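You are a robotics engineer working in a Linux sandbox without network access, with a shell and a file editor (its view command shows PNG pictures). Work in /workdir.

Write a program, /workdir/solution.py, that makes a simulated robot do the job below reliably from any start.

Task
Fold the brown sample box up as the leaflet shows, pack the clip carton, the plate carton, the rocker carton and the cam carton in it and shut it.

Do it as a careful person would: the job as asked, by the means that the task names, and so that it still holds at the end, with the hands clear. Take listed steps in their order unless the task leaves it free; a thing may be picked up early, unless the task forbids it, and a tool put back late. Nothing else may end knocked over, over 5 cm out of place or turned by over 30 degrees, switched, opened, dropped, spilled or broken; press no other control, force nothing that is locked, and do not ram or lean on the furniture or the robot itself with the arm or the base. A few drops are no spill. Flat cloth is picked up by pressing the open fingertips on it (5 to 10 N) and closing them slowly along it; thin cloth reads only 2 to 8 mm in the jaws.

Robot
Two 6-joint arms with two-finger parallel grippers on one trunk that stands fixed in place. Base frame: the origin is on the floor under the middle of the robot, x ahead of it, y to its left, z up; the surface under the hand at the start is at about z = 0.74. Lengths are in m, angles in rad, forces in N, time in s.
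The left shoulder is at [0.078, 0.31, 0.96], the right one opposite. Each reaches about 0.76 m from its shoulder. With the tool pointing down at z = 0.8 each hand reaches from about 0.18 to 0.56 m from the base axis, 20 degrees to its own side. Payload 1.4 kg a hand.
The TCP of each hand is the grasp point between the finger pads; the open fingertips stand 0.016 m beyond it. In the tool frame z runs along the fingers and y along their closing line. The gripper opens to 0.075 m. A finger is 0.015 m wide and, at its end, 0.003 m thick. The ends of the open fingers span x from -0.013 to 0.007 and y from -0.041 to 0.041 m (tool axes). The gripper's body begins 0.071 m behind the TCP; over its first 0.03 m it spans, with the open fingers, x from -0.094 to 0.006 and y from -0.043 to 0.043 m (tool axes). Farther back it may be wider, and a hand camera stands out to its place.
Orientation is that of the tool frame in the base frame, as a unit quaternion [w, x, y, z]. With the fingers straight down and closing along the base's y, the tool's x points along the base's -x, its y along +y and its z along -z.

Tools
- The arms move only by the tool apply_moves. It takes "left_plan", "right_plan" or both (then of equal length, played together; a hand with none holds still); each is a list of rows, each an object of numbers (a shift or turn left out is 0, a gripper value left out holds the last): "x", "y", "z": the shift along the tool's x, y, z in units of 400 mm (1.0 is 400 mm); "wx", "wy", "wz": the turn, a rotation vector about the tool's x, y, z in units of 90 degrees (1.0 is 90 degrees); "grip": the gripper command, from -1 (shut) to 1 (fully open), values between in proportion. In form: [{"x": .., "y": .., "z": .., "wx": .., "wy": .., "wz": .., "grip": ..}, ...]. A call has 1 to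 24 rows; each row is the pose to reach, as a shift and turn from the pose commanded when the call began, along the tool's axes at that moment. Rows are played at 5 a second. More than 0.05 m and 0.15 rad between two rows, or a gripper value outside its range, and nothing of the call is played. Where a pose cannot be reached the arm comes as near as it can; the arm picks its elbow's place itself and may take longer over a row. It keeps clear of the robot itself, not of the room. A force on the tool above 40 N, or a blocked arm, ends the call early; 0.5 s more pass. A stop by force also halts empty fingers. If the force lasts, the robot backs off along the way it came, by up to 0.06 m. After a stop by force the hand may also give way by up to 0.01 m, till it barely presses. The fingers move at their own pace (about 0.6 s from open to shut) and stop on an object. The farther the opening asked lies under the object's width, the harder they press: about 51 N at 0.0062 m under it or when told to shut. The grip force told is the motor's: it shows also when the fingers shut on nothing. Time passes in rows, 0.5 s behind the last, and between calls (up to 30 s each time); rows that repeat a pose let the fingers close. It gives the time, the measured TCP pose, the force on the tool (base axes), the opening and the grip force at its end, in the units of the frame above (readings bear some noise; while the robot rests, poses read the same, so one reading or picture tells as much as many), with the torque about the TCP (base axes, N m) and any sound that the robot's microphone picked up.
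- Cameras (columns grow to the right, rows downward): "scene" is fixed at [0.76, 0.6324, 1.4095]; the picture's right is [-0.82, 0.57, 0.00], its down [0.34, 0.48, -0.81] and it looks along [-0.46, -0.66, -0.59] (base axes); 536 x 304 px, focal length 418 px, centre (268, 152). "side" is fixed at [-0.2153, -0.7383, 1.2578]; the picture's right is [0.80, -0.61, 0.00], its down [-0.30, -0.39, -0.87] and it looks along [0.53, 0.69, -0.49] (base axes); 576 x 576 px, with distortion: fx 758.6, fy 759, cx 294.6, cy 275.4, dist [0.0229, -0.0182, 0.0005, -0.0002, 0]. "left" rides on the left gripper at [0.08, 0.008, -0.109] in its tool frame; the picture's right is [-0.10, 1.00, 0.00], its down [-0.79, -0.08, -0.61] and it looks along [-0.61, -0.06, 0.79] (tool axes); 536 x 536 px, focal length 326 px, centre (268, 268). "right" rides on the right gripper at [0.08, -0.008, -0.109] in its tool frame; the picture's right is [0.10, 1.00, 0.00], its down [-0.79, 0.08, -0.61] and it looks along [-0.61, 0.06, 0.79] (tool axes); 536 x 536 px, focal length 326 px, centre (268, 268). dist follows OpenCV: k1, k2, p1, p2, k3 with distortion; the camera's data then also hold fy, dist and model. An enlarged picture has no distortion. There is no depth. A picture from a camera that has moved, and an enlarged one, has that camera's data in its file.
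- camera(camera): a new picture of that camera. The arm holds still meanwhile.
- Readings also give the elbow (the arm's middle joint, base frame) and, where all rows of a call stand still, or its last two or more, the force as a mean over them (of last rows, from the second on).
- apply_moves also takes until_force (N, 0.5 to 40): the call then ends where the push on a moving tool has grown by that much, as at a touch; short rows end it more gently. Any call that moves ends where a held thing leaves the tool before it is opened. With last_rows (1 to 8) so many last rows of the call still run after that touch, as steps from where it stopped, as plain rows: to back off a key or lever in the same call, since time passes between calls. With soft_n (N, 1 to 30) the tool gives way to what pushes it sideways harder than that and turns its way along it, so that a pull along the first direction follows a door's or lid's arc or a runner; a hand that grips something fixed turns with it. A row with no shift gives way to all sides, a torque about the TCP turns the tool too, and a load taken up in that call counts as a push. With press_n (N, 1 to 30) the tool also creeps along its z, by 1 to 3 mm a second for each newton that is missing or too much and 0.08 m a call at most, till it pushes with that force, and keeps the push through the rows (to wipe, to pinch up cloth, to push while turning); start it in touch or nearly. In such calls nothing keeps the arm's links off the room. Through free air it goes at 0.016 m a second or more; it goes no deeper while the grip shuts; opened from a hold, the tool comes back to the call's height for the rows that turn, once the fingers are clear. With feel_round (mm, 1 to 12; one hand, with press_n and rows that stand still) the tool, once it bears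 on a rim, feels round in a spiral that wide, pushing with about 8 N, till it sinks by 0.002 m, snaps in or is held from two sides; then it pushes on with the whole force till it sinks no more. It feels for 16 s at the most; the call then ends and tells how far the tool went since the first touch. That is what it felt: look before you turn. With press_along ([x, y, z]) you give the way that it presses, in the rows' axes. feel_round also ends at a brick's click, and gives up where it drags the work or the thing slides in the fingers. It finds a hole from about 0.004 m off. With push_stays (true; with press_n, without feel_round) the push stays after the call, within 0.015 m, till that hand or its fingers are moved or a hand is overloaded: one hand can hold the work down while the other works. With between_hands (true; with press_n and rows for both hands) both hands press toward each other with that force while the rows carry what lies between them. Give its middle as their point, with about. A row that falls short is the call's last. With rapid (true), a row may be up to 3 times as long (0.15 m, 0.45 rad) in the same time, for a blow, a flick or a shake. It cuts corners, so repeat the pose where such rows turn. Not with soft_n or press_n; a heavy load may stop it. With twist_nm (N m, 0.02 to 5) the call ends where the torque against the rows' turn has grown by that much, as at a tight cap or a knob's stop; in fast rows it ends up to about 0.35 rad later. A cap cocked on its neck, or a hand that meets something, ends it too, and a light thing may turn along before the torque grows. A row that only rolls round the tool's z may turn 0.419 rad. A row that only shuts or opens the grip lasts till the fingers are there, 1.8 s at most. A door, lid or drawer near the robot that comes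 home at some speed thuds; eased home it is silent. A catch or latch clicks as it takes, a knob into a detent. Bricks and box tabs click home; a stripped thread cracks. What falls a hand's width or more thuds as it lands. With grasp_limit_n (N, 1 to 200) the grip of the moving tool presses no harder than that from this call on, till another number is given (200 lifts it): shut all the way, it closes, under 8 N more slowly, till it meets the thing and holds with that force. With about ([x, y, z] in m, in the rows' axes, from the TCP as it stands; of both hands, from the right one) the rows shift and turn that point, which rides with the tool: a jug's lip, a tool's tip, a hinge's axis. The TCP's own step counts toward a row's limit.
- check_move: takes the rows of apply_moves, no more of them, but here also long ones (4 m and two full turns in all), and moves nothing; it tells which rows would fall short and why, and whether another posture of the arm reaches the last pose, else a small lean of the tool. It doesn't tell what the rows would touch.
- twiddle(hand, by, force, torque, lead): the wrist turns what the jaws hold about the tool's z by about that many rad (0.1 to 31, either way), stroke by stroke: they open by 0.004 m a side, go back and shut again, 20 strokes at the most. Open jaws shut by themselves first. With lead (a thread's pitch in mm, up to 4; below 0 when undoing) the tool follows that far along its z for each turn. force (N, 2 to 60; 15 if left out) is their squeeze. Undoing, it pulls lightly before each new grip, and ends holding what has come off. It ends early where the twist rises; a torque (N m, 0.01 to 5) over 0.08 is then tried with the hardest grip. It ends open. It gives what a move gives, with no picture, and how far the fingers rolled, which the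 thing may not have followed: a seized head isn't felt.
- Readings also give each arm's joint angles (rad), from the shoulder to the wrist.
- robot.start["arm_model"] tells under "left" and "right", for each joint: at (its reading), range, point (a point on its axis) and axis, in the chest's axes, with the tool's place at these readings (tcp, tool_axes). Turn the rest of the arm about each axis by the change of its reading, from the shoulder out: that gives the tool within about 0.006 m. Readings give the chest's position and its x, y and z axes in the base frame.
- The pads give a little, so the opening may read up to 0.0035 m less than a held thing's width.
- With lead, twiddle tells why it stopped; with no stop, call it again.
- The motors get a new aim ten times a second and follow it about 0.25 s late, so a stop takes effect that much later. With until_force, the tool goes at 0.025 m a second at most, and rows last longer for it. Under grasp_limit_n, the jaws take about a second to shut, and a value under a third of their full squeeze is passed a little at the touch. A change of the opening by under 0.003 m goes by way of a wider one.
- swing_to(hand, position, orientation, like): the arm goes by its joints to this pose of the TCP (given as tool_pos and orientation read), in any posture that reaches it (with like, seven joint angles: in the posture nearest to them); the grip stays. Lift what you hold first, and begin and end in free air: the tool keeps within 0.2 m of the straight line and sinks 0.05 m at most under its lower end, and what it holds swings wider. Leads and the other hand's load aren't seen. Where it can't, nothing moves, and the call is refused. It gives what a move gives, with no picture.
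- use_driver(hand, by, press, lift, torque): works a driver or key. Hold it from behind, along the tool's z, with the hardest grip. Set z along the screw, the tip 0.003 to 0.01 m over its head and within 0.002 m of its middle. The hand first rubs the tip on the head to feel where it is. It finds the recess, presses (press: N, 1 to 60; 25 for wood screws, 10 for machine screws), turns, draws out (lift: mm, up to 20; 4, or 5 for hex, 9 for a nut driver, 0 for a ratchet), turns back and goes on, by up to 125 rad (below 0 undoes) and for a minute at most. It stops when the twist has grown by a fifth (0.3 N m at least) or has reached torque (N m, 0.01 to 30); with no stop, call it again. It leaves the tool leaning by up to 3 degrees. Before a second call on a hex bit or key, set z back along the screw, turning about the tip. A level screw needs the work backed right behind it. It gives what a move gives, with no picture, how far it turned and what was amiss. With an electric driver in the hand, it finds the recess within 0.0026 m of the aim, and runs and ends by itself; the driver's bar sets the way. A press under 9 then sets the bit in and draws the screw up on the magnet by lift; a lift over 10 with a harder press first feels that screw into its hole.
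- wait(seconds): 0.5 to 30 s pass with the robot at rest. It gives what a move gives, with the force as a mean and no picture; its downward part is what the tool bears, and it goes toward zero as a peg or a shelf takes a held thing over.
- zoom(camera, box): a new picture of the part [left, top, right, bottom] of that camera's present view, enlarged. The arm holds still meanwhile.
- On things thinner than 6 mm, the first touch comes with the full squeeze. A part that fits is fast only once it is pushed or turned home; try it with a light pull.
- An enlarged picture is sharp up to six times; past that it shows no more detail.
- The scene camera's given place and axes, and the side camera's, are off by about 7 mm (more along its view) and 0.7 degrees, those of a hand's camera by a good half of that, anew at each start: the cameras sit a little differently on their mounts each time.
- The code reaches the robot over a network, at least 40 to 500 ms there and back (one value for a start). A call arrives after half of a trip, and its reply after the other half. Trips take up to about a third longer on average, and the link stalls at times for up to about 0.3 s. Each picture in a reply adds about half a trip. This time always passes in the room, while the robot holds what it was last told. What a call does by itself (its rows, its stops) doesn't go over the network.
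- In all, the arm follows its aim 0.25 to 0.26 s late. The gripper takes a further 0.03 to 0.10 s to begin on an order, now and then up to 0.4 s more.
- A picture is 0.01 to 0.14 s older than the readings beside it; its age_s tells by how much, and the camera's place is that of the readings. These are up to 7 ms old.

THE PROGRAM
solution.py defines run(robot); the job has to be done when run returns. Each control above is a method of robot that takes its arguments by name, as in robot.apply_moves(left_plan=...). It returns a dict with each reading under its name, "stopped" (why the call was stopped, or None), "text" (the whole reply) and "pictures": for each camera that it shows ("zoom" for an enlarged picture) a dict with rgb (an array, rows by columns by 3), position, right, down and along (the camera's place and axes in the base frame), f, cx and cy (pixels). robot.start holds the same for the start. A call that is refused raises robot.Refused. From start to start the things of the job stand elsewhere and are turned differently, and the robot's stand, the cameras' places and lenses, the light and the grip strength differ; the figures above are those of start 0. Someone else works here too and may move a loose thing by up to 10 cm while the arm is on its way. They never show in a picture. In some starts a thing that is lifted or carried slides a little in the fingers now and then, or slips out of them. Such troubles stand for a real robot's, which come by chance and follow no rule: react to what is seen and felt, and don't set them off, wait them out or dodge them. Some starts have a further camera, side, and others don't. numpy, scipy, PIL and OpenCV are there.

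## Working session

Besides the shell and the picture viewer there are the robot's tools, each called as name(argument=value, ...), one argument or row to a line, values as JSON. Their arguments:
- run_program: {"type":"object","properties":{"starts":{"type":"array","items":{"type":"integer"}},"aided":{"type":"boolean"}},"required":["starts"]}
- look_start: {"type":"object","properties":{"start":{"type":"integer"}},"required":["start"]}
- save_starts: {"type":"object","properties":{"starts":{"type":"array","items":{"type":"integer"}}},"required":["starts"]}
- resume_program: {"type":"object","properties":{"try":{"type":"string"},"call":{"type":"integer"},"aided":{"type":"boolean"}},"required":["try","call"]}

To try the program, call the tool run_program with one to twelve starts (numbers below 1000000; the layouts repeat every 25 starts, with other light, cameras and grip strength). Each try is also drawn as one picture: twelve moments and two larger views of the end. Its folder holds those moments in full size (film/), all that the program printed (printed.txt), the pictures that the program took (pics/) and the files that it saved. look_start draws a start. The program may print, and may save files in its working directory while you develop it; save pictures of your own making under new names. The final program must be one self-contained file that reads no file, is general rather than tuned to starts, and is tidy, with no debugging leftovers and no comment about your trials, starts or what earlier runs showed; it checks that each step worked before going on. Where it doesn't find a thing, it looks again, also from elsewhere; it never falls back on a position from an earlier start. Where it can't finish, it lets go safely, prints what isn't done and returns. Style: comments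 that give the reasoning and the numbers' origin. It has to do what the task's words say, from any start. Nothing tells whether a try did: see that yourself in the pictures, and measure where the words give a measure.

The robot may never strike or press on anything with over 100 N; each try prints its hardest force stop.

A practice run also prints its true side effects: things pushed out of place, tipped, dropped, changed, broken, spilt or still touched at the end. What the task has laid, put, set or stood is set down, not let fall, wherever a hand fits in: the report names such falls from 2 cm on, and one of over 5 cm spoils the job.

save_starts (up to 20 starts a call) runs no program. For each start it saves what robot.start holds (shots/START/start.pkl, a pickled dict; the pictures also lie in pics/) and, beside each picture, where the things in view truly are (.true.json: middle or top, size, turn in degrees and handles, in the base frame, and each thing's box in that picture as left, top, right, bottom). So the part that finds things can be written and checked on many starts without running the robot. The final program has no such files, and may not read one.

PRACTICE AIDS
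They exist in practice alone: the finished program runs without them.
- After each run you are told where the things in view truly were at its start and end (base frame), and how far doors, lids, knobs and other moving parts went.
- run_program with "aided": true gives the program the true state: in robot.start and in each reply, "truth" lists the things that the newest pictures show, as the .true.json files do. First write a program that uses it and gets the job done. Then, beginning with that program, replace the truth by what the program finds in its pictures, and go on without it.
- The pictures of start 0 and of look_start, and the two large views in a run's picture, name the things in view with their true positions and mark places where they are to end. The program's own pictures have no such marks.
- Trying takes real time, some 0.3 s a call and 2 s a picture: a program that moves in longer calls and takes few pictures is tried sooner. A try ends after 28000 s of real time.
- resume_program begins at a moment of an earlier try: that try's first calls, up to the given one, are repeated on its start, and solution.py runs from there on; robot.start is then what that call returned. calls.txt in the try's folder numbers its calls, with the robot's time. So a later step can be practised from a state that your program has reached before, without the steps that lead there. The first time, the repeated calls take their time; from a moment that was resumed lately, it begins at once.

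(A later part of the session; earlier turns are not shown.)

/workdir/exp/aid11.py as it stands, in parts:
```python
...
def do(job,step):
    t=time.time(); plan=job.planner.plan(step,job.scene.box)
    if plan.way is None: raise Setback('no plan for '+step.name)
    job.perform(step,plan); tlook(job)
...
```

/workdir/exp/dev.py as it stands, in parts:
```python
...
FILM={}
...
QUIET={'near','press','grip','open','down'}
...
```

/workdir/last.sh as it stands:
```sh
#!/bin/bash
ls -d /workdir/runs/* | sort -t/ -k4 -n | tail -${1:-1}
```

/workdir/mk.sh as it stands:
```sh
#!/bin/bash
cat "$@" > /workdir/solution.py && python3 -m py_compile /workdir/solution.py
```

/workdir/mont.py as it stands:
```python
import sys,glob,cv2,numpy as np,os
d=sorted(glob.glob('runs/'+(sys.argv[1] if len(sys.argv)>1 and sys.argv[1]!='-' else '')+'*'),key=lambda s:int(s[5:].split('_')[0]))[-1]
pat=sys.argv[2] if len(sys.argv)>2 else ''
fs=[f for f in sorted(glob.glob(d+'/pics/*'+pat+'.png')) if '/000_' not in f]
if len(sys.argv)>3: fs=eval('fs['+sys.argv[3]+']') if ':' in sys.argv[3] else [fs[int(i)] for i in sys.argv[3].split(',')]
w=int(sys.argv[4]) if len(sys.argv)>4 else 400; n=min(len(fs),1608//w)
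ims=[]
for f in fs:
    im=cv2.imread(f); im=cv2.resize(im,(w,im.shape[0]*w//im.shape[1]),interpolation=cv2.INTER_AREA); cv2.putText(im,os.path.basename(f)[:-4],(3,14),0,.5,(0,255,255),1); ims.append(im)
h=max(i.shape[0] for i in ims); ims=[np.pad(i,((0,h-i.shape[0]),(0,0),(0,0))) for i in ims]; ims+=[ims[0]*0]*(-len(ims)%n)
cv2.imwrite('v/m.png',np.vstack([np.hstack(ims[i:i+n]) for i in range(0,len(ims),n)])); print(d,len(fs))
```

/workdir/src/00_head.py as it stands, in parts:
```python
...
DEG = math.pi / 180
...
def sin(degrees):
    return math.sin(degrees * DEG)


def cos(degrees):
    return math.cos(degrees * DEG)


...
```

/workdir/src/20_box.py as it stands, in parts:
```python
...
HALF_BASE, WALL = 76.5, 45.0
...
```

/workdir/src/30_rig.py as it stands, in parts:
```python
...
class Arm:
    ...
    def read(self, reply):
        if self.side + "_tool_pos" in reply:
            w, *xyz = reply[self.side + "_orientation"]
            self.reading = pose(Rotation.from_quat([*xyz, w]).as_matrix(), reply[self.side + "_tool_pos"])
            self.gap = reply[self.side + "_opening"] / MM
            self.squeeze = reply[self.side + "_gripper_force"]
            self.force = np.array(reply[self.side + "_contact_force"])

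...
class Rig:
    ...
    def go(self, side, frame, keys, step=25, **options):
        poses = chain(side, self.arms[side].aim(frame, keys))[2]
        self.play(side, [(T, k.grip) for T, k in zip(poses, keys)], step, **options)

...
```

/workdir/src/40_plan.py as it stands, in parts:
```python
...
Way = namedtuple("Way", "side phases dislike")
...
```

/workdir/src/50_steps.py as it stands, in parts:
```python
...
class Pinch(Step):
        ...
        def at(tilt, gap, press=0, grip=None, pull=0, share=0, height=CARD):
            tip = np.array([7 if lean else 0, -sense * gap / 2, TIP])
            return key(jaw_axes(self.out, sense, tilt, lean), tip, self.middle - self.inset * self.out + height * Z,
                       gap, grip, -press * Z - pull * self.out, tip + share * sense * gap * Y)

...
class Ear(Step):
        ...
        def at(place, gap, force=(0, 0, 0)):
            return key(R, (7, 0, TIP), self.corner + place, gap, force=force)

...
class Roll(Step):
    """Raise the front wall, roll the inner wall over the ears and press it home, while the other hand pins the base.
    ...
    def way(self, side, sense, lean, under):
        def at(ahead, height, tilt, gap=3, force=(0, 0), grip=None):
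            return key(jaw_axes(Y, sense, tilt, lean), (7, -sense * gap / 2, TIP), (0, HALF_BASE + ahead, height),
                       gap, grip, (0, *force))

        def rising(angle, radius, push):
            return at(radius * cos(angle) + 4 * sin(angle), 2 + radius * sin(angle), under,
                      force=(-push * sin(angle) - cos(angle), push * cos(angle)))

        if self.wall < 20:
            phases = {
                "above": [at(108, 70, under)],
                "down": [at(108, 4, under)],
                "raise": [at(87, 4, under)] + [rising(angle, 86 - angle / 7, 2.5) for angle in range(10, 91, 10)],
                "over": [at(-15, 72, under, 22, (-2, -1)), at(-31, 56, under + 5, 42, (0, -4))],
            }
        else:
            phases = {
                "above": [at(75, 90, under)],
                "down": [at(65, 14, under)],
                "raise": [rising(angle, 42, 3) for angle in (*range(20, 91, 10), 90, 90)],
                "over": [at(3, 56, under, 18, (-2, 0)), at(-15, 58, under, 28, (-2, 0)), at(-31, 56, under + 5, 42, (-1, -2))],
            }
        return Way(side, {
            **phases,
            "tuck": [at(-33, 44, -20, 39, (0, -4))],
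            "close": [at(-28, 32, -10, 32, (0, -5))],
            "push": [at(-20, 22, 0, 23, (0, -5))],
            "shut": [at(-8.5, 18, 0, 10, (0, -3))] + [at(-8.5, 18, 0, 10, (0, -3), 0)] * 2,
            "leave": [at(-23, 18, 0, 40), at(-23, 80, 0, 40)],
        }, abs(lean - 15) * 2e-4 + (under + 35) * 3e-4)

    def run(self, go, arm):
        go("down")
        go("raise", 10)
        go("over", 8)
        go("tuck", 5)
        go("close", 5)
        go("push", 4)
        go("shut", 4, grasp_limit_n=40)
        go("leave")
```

resume_program(
  try="030_start11",
  call=165,
  aided=true,
)

```text
start 11: the program ran to its end; ended at 411 s after 29 calls; force stops 0; side effects: none; picture: runs/031_start11/film.png
truly, at the start (base frame, m): brown sample box middle [0.326, -0.135, 0.741], turned 179.0 degrees; clip carton middle [0.424, 0.205, 0.75], turned -6.0 degrees; brown sample box inside top [0.326, -0.136, 0.743], turned 179.0 degrees; plate carton middle [0.568, 0.138, 0.75], turned 155.0 degrees; rocker carton middle [0.296, 0.133, 0.75], turned -175.0 degrees; cam carton middle [0.393, 0.101, 0.75], turned -72.0 degrees; brown sample box right front ear middle [0.228, -0.032, 0.741], turned to -0.0 degrees (shut 90.0, open 0.0); rocker middle [0.405, 0.303, 0.747], turned -84.0 degrees; brown sample box front wall middle [0.327, -0.035, 0.741], turned to -0.0 degrees (shut 90.0, open 0.0); brown sample box wall top middle [0.328, -0.01, 0.741], turned to -0.0 degrees (shut 90.0, open 0.0); dimmer knob middle [0.33, 0.35, 0.747], turned -90.0 degrees; brown sample box right side middle [0.227, -0.134, 0.741], turned to 0.0 degrees (shut 90.0, open 0.0); brown sample box inner wall middle [0.328, 0.016, 0.741], turned to 0.0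 degrees (shut 90.0, open 0.0); rocker middle [0.405, 0.359, 0.747], turned -94.0 degrees; lamp lens middle [0.33, 0.41, 0.746], turned -90.0 degrees; rocker middle [0.405, 0.415, 0.747], turned -87.0 degrees
truly, at the end (base frame, m): brown sample box middle [0.377, -0.136, 0.741], turned 179.0 degrees; clip carton middle [0.424, 0.205, 0.75], turned -6.0 degrees; brown sample box inside top [0.377, -0.138, 0.743], turned 179.0 degrees; plate carton middle [0.568, 0.138, 0.75], turned 155.0 degrees; rocker carton middle [0.296, 0.133, 0.75], turned -175.0 degrees; cam carton middle [0.393, 0.101, 0.75], turned -72.0 degrees; brown sample box right back ear middle [0.321, -0.208, 0.767], turned to 90.5 degrees (shut 90.0, open 0.0); brown sample box left back ear middle [0.431, -0.213, 0.768], turned to 84.5 degrees (shut 90.0, open 0.0); brown sample box right side middle [0.298, -0.134, 0.764], turned to 81.5 degrees (shut 90.0, open 0.0); brown sample box back wall middle [0.375, -0.235, 0.742], turned to 0.1 degrees (shut 90.0, open 0.0); brown sample box left side middle [0.458, -0.138, 0.764], turned to 80.7 degrees (shut 90.0, open 0.0); brown sample box right front ear middle [0.327, -0.061, 0.768], turned to 87.5 degrees (shut 90.0, open 0.0); brown sample box inner wall middle [0.379, -0.037, 0.802], turned to 62.8 degrees (shut 90.0, open 0.0); brown sample box left front ear middle [0.431, -0.063, 0.768], turned to 87.5 degrees (shut 90.0, open 0.0); brown sample box front wall middle [0.379, -0.045, 0.759], turned to 50.6 degrees (shut 90.0, open 0.0); brown sample box wall top middle [0.379, -0.029, 0.779], turned to 4.2 degrees (shut 90.0, open 0.0)
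truly, parts that move: brown sample box right front ear turns from 90 (shut) to 0 (open) degrees: -0 at the start, -1.5 to 172 on the way, 87.5 at the end; brown sample box front wall turns from 90 (shut) to 0 (open) degrees: -0 at the start, -0.6 to 91.1 on the way, 50.6 at the end; brown sample box wall top turns from 90 (shut) to 0 (open) degrees: -0 at the start, -0.5 to 15.8 on the way, 4.2 at the end; brown sample box right side turns from 90 (shut) to 0 (open) degrees: 0 at the start, 0 to 91.4 on the way, 81.5 at the end; brown sample box inner wall turns from 90 (shut) to 0 (open) degrees: 0 at the start, -0.1 to 117.5 on the way, 62.8 at the end; brown sample box right back ear turns from 90 (shut) to 0 (open) degrees: -0.7 at the start, -0.7 to 172 on the way, 90.5 at the end; brown sample box back wall turns from 90 (shut) to 0 (open) degrees: 0.1 at the start, -1.3 to 0.2 on the way, 0.1 at the end; brown sample box left side turns from 90 (shut) to 0 (open) degrees: 74.7 at the start, 73.3 to 135.7 on the way, 80.7 at the end
```

```bash
cd /workdir && cat $(./last.sh)/log.txt; python3 mont.py - '' -9: 530
```

```text
  look [ 0.377 -0.136] -1 9 {inner wall: 20, wall top: 2, Lfront ear: 88, Rfront ear: 87, Lside: 81, Rside: 81, Lback ear: 84, Rback ear: 91}
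369s Roll front wall room 15 Lcam -171 lean 38>115 | Rcam 178 lean 22>-150
   down: err [ 2. -1.  5.] gap 2/3 sq 0 F [-1.  1.  2.] box [0. 0. 1.] 0 0 {}
   raise: err [-1. -6.  8.] gap 2/3 sq 0 F [-1.  2.  1.] box [0. 0. 1.] 0 0 {inner wall: 34, wall top: 10, front wall: 74}
   over: err [ 1. -4.  9.] gap 42/42 sq 2 F [-3.  1.  3.] box [0. 0. 1.] 0 0 {inner wall: 54, wall top: 16, Lfront ear: 94, front wall: 91, Rfront ear: 94}
   tuck: err [ 1. -0.  1.] gap 39/39 sq 1 F [-1.  0.  3.] box [0. 0. 1.] 0 0 {inner wall: 91, Lfront ear: 92, Rfront ear: 92}
   close: err [ 1. -2.  8.] gap 33/32 sq 7 F [-3.  4.  6.] box [0. 0. 1.] 0 0 {inner wall: 103, wall top: 13, Lfront ear: 90, Rfront ear: 90}
   push: err [ 1. -6. 14.] gap 30/23 sq 12 F [-4.  5.  9.] box [0. 0. 1.] 0 0 {inner wall: 108}
   shut: err [ 2. -6. 18.] gap 23/10 sq 29 F [-2.  3. 10.] box [0. 0. 1.] 0 0 {inner wall: 118, wall top: 15, Lside: 84, Rside: 84}
   leave: err [-1.  1. -5.] gap 40/40 sq 0 F [ 0.  1. -1.] box [0. 0. 1.] 0 0 {inner wall: 63, wall top: 4, Lfront ear: 88, front wall: 51, Rfront ear: 88, Lside: 81, Rside: 82}
  look [ 0.377 -0.136] -1 10 {}
runs/031_start11 9
```

View /workdir/v/m.png

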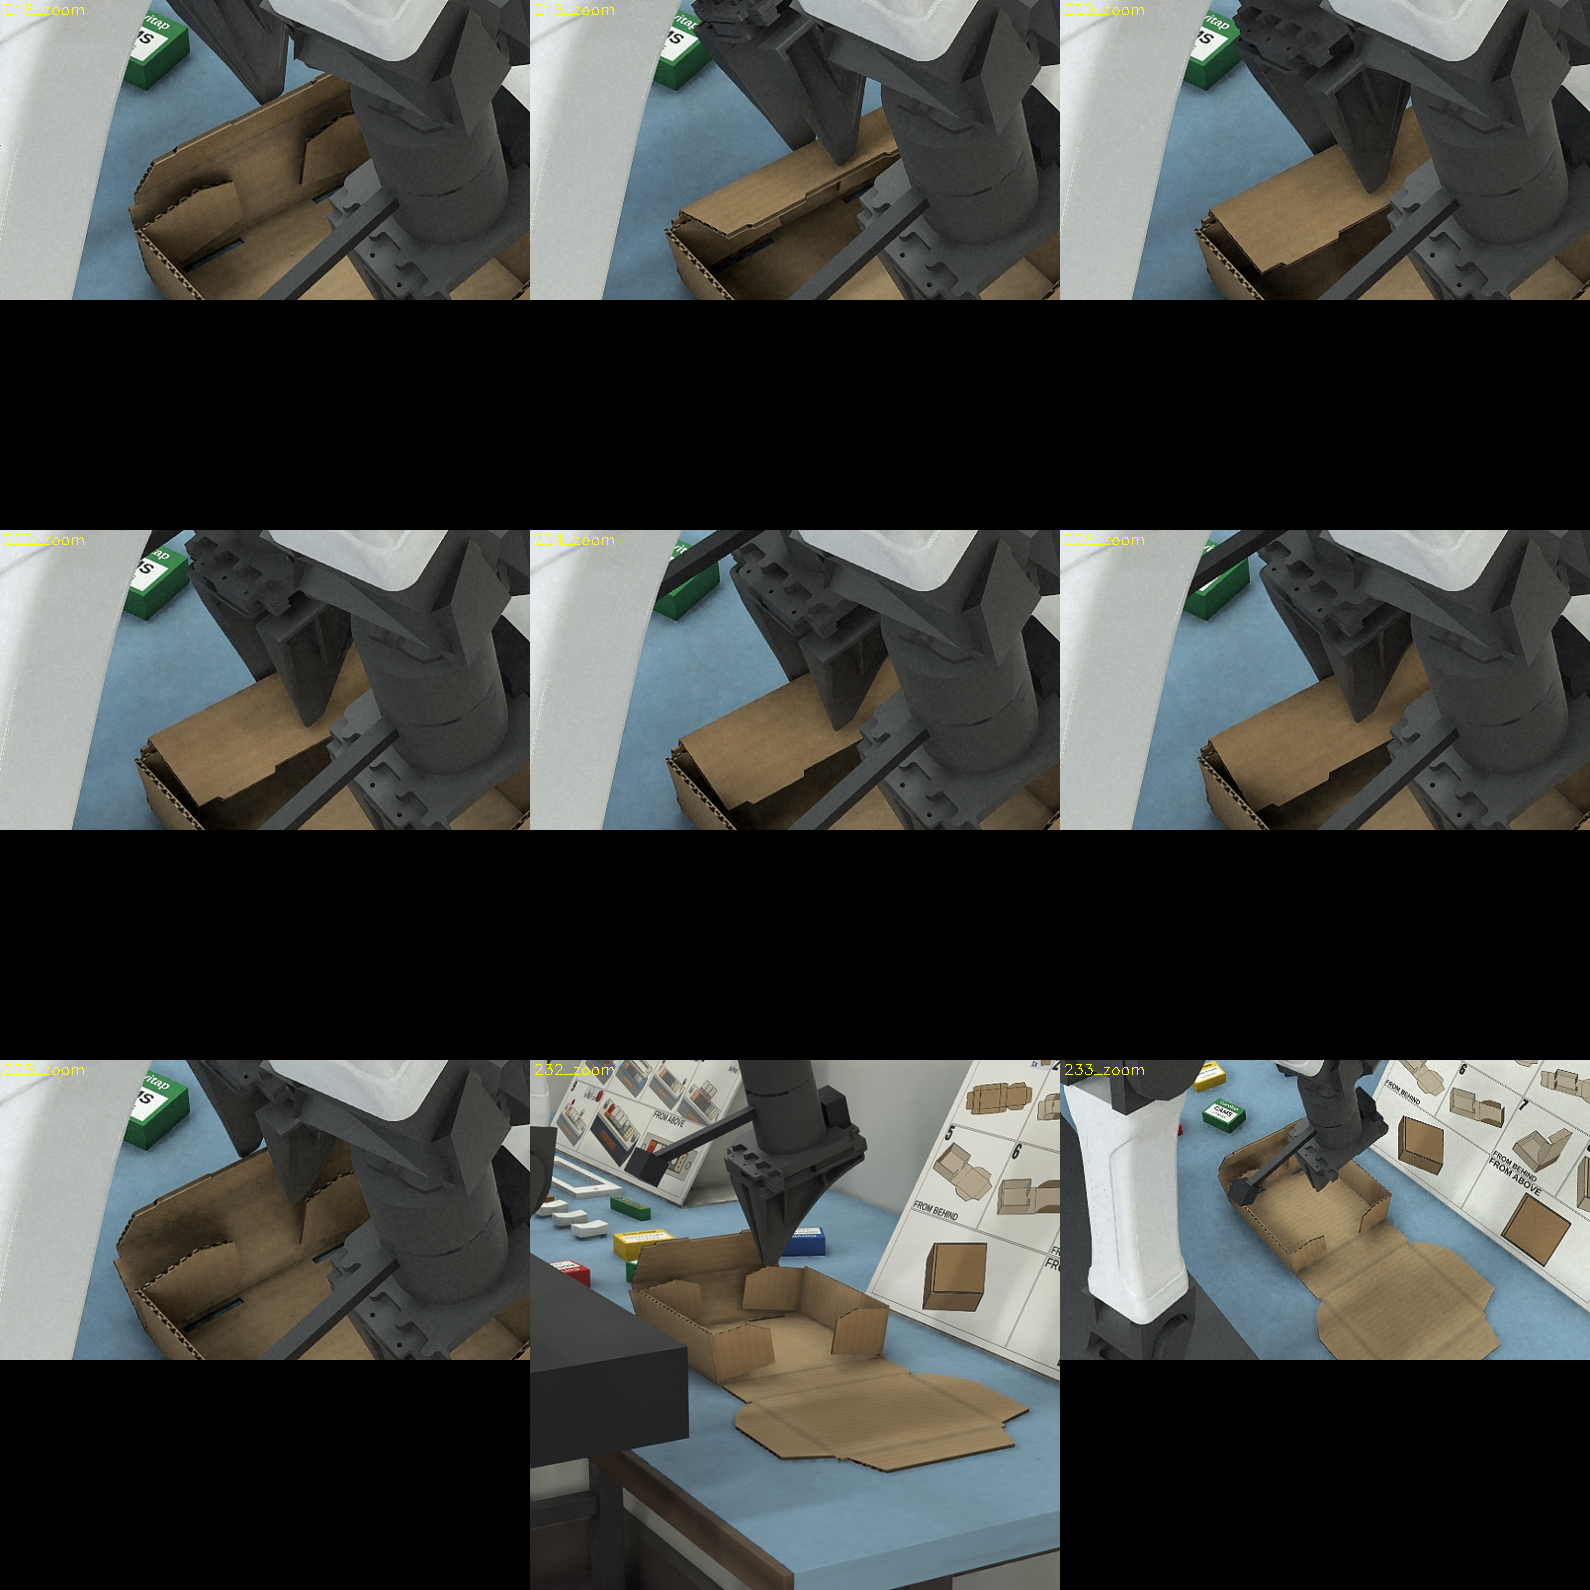

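```bash
cd /workdir && python3 - <<'E'
s=open('src/50_steps.py').read()
old=s[s.index("        if self.wall < 20:"):s.index('''            "tuck": [at(-33''')]
new='''        def bending(angle, push):
            return at(4 * cos(angle) - 18 * sin(angle), WALL + 2 + 18 * cos(angle) + 2 * sin(angle), under + angle / 5,
                      force=(-push * cos(angle), -push * sin(angle)))

        phases = {
            "above": [at(108, 70, under)],
            "down": [at(108, 4, under)],
            "raise": [at(87, 4, under)] + [rising(angle, 86 - angle / 7, 2.5) for angle in range(10, 91, 10)],
            "back": [rising(60, 80, 0), rising(30, 80, 0), rising(25, 62, 0)],
            "again": [rising(angle, 62, 2) for angle in range(40, 91, 10)],
            "bend0": [bending(0, 5), bending(15, 8), bending(30, 9)],
            "bend1": [bending(45, 10), bending(60, 11)],
            "bend2": [bending(75, 12), bending(85, 14), bending(85, 14)],
            "ease": [bending(60, 5), bending(40, 2)],
            "over": [at(-15, 68, under, 28, (-1, 0)), at(-31, 56, under + 5, 42, (-1, -3))],
        }
        return Way(side, {
            **phases,
'''
s=s.replace(old,new)
s=s.replace('''        go("over", 8)
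''','''        for p in ("back","again","bend0","bend1","bend2","ease"): go(p,8)
        go("over", 8)
''')
s=s.replace('"close": [at(-28, 32, -10, 32, (0, -5))]','"close": [at(-28, 30, -10, 32, (0, -7))]').replace('[at(-20, 22, 0, 23, (0, -5))]','[at(-20, 20, 0, 23, (0, -9))]').replace("(0, -3))] + [at(-8.5, 18, 0, 10, (0, -3), 0)] * 2","(0, -9))] + [at(-8.5, 18, 0, 10, (0, -12), 0)] * 3")
open('src/50_steps.py','w').write(s)
E
cat > exp/e11.py <<'E'
def main(job):
    f=job.scene.folds
    QUIET.clear()
    for p in ('again','bend0','bend1','bend2','over','tuck','close','push','shut','leave'): FILM[p]=('scene',(0,76,40),0.16)
    do(job,Roll(dict(f)))
E
./mk.sh src/*.py exp/dev.py exp/aid11.py exp/e11.py; python3 mock.py 11 "{'left side':81,'right side':81}" "(0.377,-0.136,0)" | tail -4
```

```text
0s Roll front wall room 30 Lcam -174 lean 29>122 | Rcam 136 lean 22>-120
cpu 0.4241499900817871
```

resume_program(
  try="030_start11",
  call=165,
  aided=true,
)

```text
start 11: the program ran to its end; ended at 430 s after 38 calls; force stops 0; side effects: none; picture: runs/032_start11/film.png
truly, at the start (base frame, m): brown sample box middle [0.326, -0.135, 0.741], turned 179.0 degrees; clip carton middle [0.424, 0.205, 0.75], turned -6.0 degrees; brown sample box inside top [0.326, -0.136, 0.743], turned 179.0 degrees; plate carton middle [0.568, 0.138, 0.75], turned 155.0 degrees; rocker carton middle [0.296, 0.133, 0.75], turned -175.0 degrees; cam carton middle [0.393, 0.101, 0.75], turned -72.0 degrees; brown sample box right front ear middle [0.228, -0.032, 0.741], turned to -0.0 degrees (shut 90.0, open 0.0); rocker middle [0.405, 0.303, 0.747], turned -84.0 degrees; brown sample box front wall middle [0.327, -0.035, 0.741], turned to -0.0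 degrees (shut 90.0, open 0.0); brown sample box wall top middle [0.328, -0.01, 0.741], turned to -0.0 degrees (shut 90.0, open 0.0); dimmer knob middle [0.33, 0.35, 0.747], turned -90.0 degrees; brown sample box right side middle [0.227, -0.134, 0.741], turned to 0.0 degrees (shut 90.0, open 0.0); brown sample box inner wall middle [0.328, 0.016, 0.741], turned to 0.0 degrees (shut 90.0, open 0.0); rocker middle [0.405, 0.359, 0.747], turned -94.0 degrees; lamp lens middle [0.33, 0.41, 0.746], turned -90.0 degrees; rocker middle [0.405, 0.415, 0.747], turned -87.0 degrees
truly, at the end (base frame, m): brown sample box middle [0.378, -0.136, 0.741], turned 179.0 degrees; clip carton middle [0.424, 0.205, 0.75], turned -6.0 degrees; brown sample box inside top [0.377, -0.138, 0.743], turned 179.0 degrees; plate carton middle [0.568, 0.138, 0.75], turned 155.0 degrees; rocker carton middle [0.296, 0.133, 0.75], turned -175.0 degrees; cam carton middle [0.393, 0.101, 0.75], turned -72.0 degrees; brown sample box right back ear middle [0.321, -0.208, 0.767], turned to 90.5 degrees (shut 90.0, open 0.0); brown sample box left back ear middle [0.431, -0.213, 0.768], turned to 84.5 degrees (shut 90.0, open 0.0); brown sample box right side middle [0.298, -0.134, 0.764], turned to 81.5 degrees (shut 90.0, open 0.0); brown sample box back wall middle [0.376, -0.235, 0.742], turned to 0.1 degrees (shut 90.0, open 0.0); brown sample box left side middle [0.458, -0.138, 0.764], turned to 80.7 degrees (shut 90.0, open 0.0); brown sample box right front ear middle [0.327, -0.061, 0.768], turned to 87.5 degrees (shut 90.0, open 0.0); brown sample box inner wall middle [0.379, -0.036, 0.805], turned to 30.8 degrees (shut 90.0, open 0.0); brown sample box left front ear middle [0.431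, -0.063, 0.768], turned to 87.5 degrees (shut 90.0, open 0.0); brown sample box front wall middle [0.379, -0.045, 0.759], turned to 52.1 degrees (shut 90.0, open 0.0); brown sample box wall top middle [0.38, -0.031, 0.78], turned to 23.8 degrees (shut 90.0, open 0.0)
truly, parts that move: brown sample box right front ear turns from 90 (shut) to 0 (open) degrees: -0 at the start, -0 to 108.1 on the way, 87.5 at the end; brown sample box front wall turns from 90 (shut) to 0 (open) degrees: -0 at the start, -0 to 92.9 on the way, 52.1 at the end; brown sample box wall top turns from 90 (shut) to 0 (open) degrees: -0 at the start, -0 to 41.9 on the way, 23.8 at the end; brown sample box right side turns from 90 (shut) to 0 (open) degrees: 0 at the start, 0 to 82.2 on the way, 81.5 at the end; brown sample box inner wall turns from 90 (shut) to 0 (open) degrees: 0 at the start, 0 to 57.3 on the way, 30.8 at the end; brown sample box left front ear turns from 90 (shut) to 0 (open) degrees: 87.6 at the start, 87.5 to 106.9 on the way, 87.5 at the end; brown sample box left side turns from 90 (shut) to 0 (open) degrees: 80.7 at the start, 80 to 82.1 on the way, 80.7 at the end; brown sample box left back ear turns from 90 (shut) to 0 (open) degrees: 84.5 at the start, 84.5 to 84.5 on the way, 84.5 at the end
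```

```bash
cd /workdir && cat $(./last.sh)/log.txt; python3 mont.py - '' -12:-2 400
```

```text
  look [ 0.377 -0.136] -1 9 {inner wall: 20, wall top: 2, Lfront ear: 88, Rfront ear: 87, Lside: 81, Rside: 81, Lback ear: 84, Rback ear: 91}
369s Roll front wall room 14 Lcam -171 lean 38>115 | Rcam 178 lean 22>-150
   down: err [ 2. -1.  5.] gap 2/3 sq 0 F [-1.  1.  3.] box [0. 0. 1.] 0 0 {}
   raise: err [-0. -7.  8.] gap 2/3 sq 0 F [-3.  2.  2.] box [0. 0. 1.] 0 0 {inner wall: 34, wall top: 10, front wall: 74}
   back: err [-0. -2.  4.] gap 2/3 sq 0 F [ 1. -1.  0.] box [0. 0. 1.] 0 0 {inner wall: 21, wall top: 3, front wall: 35}
   again: err [ 1. -1.  4.] gap 2/3 sq 0 F [-1.  4.  1.] box [0. 0. 1.] 0 0 {wall top: 5, front wall: 82}
   bend0: err [ -2. -19.   8.] gap 2/3 sq 0 F [-1.  4.  2.] box [0. 0. 1.] 0 0 {inner wall: 37, wall top: 12, Lfront ear: 103, front wall: 92, Rfront ear: 104}
   bend1: err [ -1. -17.   3.] gap 2/3 sq 0 F [1. 1. 6.] box [0. 0. 1.] 0 0 {inner wall: 48, wall top: 26, Lfront ear: 107, Rfront ear: 108}
   bend2: err [ -0. -10.   2.] gap 2/3 sq 0 F [-0. -1. 11.] box [0. 0. 1.] 0 0 {inner wall: 57, wall top: 34, Lfront ear: 103, Rfront ear: 104}
   ease: err [  1. -11.   5.] gap 2/3 sq 0 F [ 1. -2.  1.] box [0. 0. 1.] 0 0 {inner wall: 44, wall top: 25, Lfront ear: 88, front wall: 84, Rfront ear: 88}
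   over: err [  0. -14.  25.] gap 41/42 sq 0 F [-3.  2.  8.] box [0. 0. 1.] 0 0 {inner wall: 41, Lfront ear: 92, front wall: 90, Rfront ear: 92}
   tuck: err [  2. -16.  26.] gap 38/39 sq 0 F [-2.  1. 10.] box [0. 0. 1.] 0 0 {inner wall: 48, wall top: 34, Lfront ear: 98, front wall: 92, Rfront ear: 98}
   close: err [  2. -17.  30.] gap 33/32 sq 0 F [-3. -0. 14.] box [0. 0. 1.] 0 0 {inner wall: 52, wall top: 39}
   push: err [  2. -17.  32.] gap 23/23 sq 0 F [-5.  3. 18.] box [0. 0. 1.] 0 0 {}
   shut: err [  2. -11.  32.] gap 0/10 sq 41 F [-3.  2. 21.] box [0. 0. 1.] 0 0 {inner wall: 57, wall top: 42}
   leave: err [-3.  3. -8.] gap 40/40 sq 0 F [ 3. -2. -1.] box [0. 0. 1.] 0 0 {inner wall: 31, wall top: 24, Lfront ear: 88, front wall: 53, Rfront ear: 88}
  look [ 0.378 -0.136] -1 10 {}
runs/032_start11 10
```

View /workdir/v/m.png

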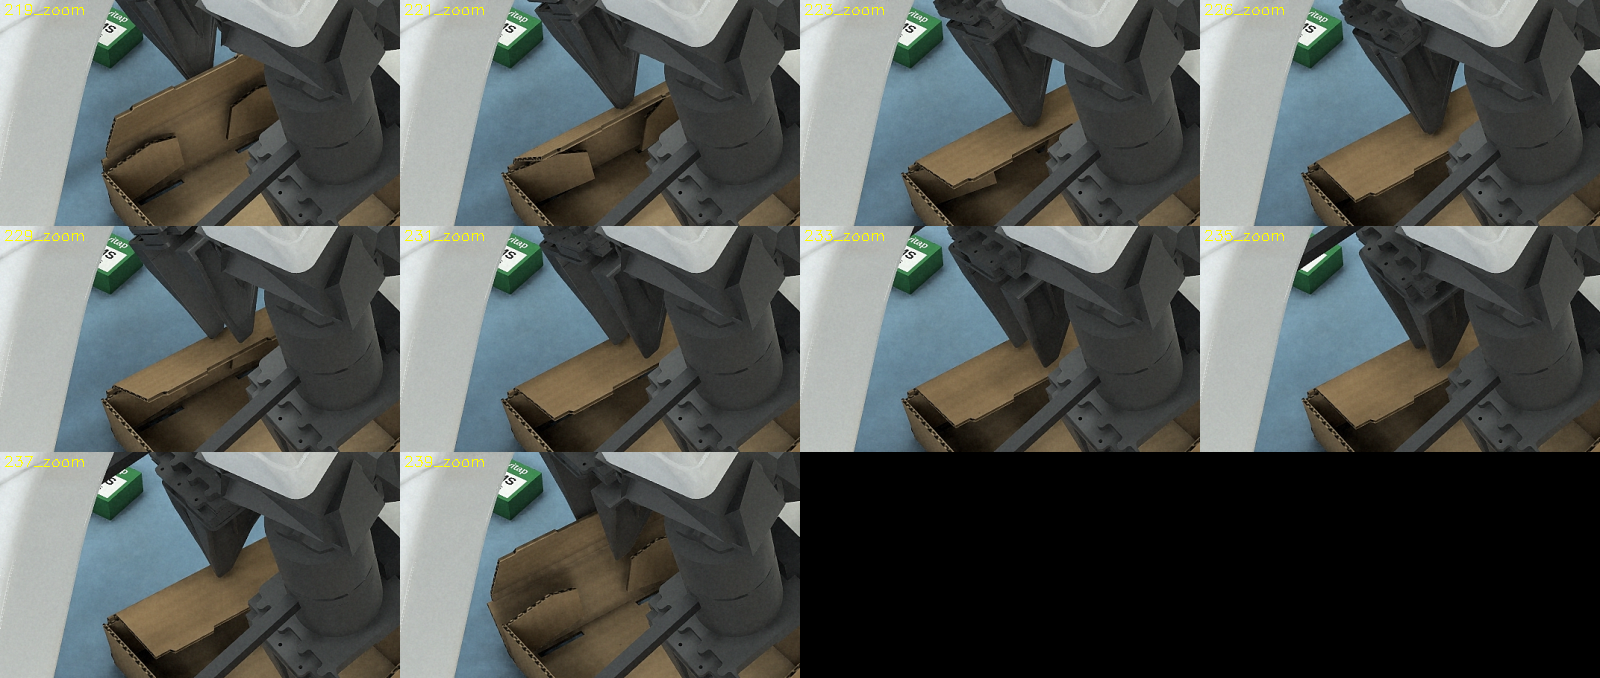

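```bash
cd /workdir && python3 - <<'E'
s=open('src/50_steps.py').read()
old=s[s.index("        def bending(angle, push):"):]
new='''        def rolled(angle, press, short=0, reach=36):
            """The inner tip on the inner wall, which points so far below the level; the outer tip stays put."""
            ahead, height = -4 - reach * cos(angle) - 4 * sin(angle), 54 - (reach + 4) * sin(angle)
            gap = math.hypot(2 - ahead, height - 20)
            return at(ahead, height, math.atan2(20 - height, max(2 - ahead, 25)) / DEG, gap, (0, -press), gap - short)

        return Way(side, {
            "above": [at(108, 70, under)],
            "down": [at(108, 4, under)],
            "raise": [at(87, 4, under)] + [rising(angle, 86 - angle / 7, 2.5) for angle in range(10, 91, 10)],
            "over": [at(-15, 74, under, 30, (-2, -1)), at(-34, 58, under, 50, (0, -4))],
            "tuck": [at(-38, 42, -30, 50, (0, -5))] * 2,
            "close": [rolled(30, 6), rolled(40, 7)],
            "push": [rolled(50, 8, 3), rolled(60, 8, 4), rolled(60, 8, 4)],
            "shut": [rolled(75, 8, 6), rolled(90, 8, 10), rolled(90, 8, 12), rolled(90, 8, 12)],
            "seat": [rolled(90, 20, 12)] * 5,
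            "leave": [at(-23, 18, 0, 40), at(-23, 80, 0, 40)],
        }, abs(lean - 15) * 2e-4 + (under + 35) * 3e-4)

    def run(self, go, arm):
        go("down")
        go("raise", 10)
        go("over", 8)
        go("tuck", 5)
        go("close", 4, grasp_limit_n=10)
        go("push", 4, grasp_limit_n=25)
        go("shut", 4, grasp_limit_n=200)
        go("seat", 4)
        go("leave")


'''
s=s.replace(old,new)
open('src/50_steps.py','w').write(s)
E
sed -i "s/for p in (.*): FILM/for p in ('tuck','close','push','shut','seat','leave'): FILM/" exp/e11.py
./mk.sh src/*.py exp/dev.py exp/aid11.py exp/e11.py; python3 mock.py 11 "{'left side':81,'right side':81}" "(0.377,-0.136,0)" | tail -4
```

```text
0s Roll front wall room 24 Lcam -167 lean 37>142 | Rcam 174 lean 40>-120
cpu 0.4393589496612549
```

resume_program(
  try="030_start11",
  call=165,
  aided=true,
)

```text
start 11: the program ran to its end; ended at 413 s after 26 calls; force stops 1, the hardest at 40 N; side effects: sample box is still touched; sample box front is still touched; sample box roll is still touched; sample box inner is still touched; picture: runs/033_start11/film.png
truly, at the start (base frame, m): brown sample box middle [0.326, -0.135, 0.741], turned 179.0 degrees; clip carton middle [0.424, 0.205, 0.75], turned -6.0 degrees; brown sample box inside top [0.326, -0.136, 0.743], turned 179.0 degrees; plate carton middle [0.568, 0.138, 0.75], turned 155.0 degrees; rocker carton middle [0.296, 0.133, 0.75], turned -175.0 degrees; cam carton middle [0.393, 0.101, 0.75], turned -72.0 degrees; brown sample box right front ear middle [0.228, -0.032, 0.741], turned to -0.0 degrees (shut 90.0, open 0.0); rocker middle [0.405, 0.303, 0.747], turned -84.0 degrees; brown sample box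 front wall middle [0.327, -0.035, 0.741], turned to -0.0 degrees (shut 90.0, open 0.0); brown sample box wall top middle [0.328, -0.01, 0.741], turned to -0.0 degrees (shut 90.0, open 0.0); dimmer knob middle [0.33, 0.35, 0.747], turned -90.0 degrees; brown sample box right side middle [0.227, -0.134, 0.741], turned to 0.0 degrees (shut 90.0, open 0.0); brown sample box inner wall middle [0.328, 0.016, 0.741], turned to 0.0 degrees (shut 90.0, open 0.0); rocker middle [0.405, 0.359, 0.747], turned -94.0 degrees; lamp lens middle [0.33, 0.41, 0.746], turned -90.0 degrees; rocker middle [0.405, 0.415, 0.747], turned -87.0 degrees
truly, at the end (base frame, m): brown sample box middle [0.373, -0.093, 0.762], turned 177.0 degrees; clip carton middle [0.424, 0.205, 0.75], turned -6.0 degrees; brown sample box inside top [0.373, -0.095, 0.763], turned 177.0 degrees; plate carton middle [0.568, 0.138, 0.75], turned 155.0 degrees; rocker carton middle [0.296, 0.133, 0.75], turned -175.0 degrees; cam carton middle [0.393, 0.101, 0.75], turned -72.0 degrees; brown sample box inner wall middle [0.382, -0.04, 0.82], turned to 110.0 degrees (shut 90.0, open 0.0); brown sample box wall top middle [0.383, -0.018, 0.823], turned to -5.5 degrees (shut 90.0, open 0.0); brown sample box back wall middle [0.366, -0.191, 0.75], turned to 11.4 degrees (shut 90.0, open 0.0); brown sample box front wall middle [0.381, -0.018, 0.797], turned to 81.6 degrees (shut 90.0, open 0.0); brown sample box left back ear middle [0.424, -0.18, 0.767], turned to 70.9 degrees (shut 90.0, open 0.0); brown sample box right front ear middle [0.329, -0.026, 0.804], turned to 97.2 degrees (shut 90.0, open 0.0); brown sample box left front ear middle [0.433, -0.041, 0.791], turned to 117.6 degrees (shut 90.0,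 open 0.0); brown sample box right back ear middle [0.316, -0.166, 0.78], turned to 89.7 degrees (shut 90.0, open 0.0); brown sample box left side middle [0.453, -0.101, 0.776], turned to 83.8 degrees (shut 90.0, open 0.0); brown sample box right side middle [0.296, -0.092, 0.792], turned to 82.3 degrees (shut 90.0, open 0.0)
truly, parts that move: brown sample box right front ear turns from 90 (shut) to 0 (open) degrees: -0 at the start, -0 to 97.2 on the way, 97.2 at the end; brown sample box front wall turns from 90 (shut) to 0 (open) degrees: -0 at the start, -0 to 90.8 on the way, 81.6 at the end; brown sample box wall top turns from 90 (shut) to 0 (open) degrees: -0 at the start, -5.7 to 58.5 on the way, -5.5 at the end; brown sample box right side turns from 90 (shut) to 0 (open) degrees: 0 at the start, 0 to 87.7 on the way, 82.3 at the end; brown sample box inner wall turns from 90 (shut) to 0 (open) degrees: 0 at the start, 0 to 124.9 on the way, 110 at the end; brown sample box left front ear turns from 90 (shut) to 0 (open) degrees: 87.6 at the start, 87.5 to 117.6 on the way, 117.6 at the end; brown sample box left side turns from 90 (shut) to 0 (open) degrees: 80.7 at the start, 80.6 to 87.7 on the way, 83.8 at the end; brown sample box left back ear turns from 90 (shut) to 0 (open) degrees: 84.5 at the start, 70.9 to 84.5 on the way, 70.9 at the end
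```

```bash
cd /workdir && cat $(./last.sh)/log.txt; python3 mont.py - '' -8:-2 500
```

```text
  look [ 0.377 -0.136] -1 9 {inner wall: 20, wall top: 2, Lfront ear: 88, Rfront ear: 87, Lside: 81, Rside: 81, Lback ear: 84, Rback ear: 91}
369s Roll front wall room 8 Lcam -171 lean 38>115 | Rcam 178 lean 22>-120
   down: err [ 2. -0.  4.] gap 2/3 sq 0 F [-0. -0.  2.] box [0. 0. 1.] 0 0 {}
   raise: err [-1. -4.  8.] gap 2/3 sq 0 F [-1.  3.  1.] box [0. 0. 1.] 0 0 {inner wall: 34, wall top: 10, front wall: 73}
   over: err [ 1. -1.  5.] gap 50/50 sq 2 F [-0.  0.  4.] box [0. 0. 1.] 0 0 {inner wall: 59, wall top: 16, Lfront ear: 92, front wall: 90, Rfront ear: 91}
   tuck: err [ 0.  3. -1.] gap 50/50 sq 1 F [-1.  2.  5.] box [0. 0. 1.] 0 0 {inner wall: 97, wall top: 14}
   close: err [ 0. -2.  4.] gap 40/37 sq 8 F [-4.  5.  9.] box [0. 0. 1.] 0 0 {inner wall: 106}
   push: err [-0. -4.  6.] gap 33/27 sq 23 F [-2.  4.  8.] box [0. 0. 1.] 0 0 {inner wall: 112, wall top: 22, Lfront ear: 90, Lside: 84, Rside: 84}
   shut: err [-0. -2. 10.] gap 14/12 sq 33 F [-5.  8. 11.] box [0. 0. 1.] 0 0 {inner wall: 125, wall top: 49, Lside: 87, Rside: 87}
   seat: err [-2. -1.  8.] gap 11/12 sq 40 F [-4.  5. 22.] box [0. 0. 1.] 0 0 {inner wall: 121, wall top: 58}
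   leave: err [ -2. -12. -29.] gap 41/40 sq 12 F [ 1. -3. -9.] box [ 0.  0. 11.] 0 7 {inner wall: 101, wall top: 19, Lfront ear: 88, front wall: 79, Rfront ear: 88, back wall: 7}
  NOTE stopped (Rhand): the force on the tool passed its limit at 40 N (the readings are from after the stop); the commanded pose is now the measured one
SETBACK stopped (Rhand): the force on the tool passed its limit at 40 N (the readings are from after the stop); the commanded pose is now the measured one
runs/033_start11 6
```

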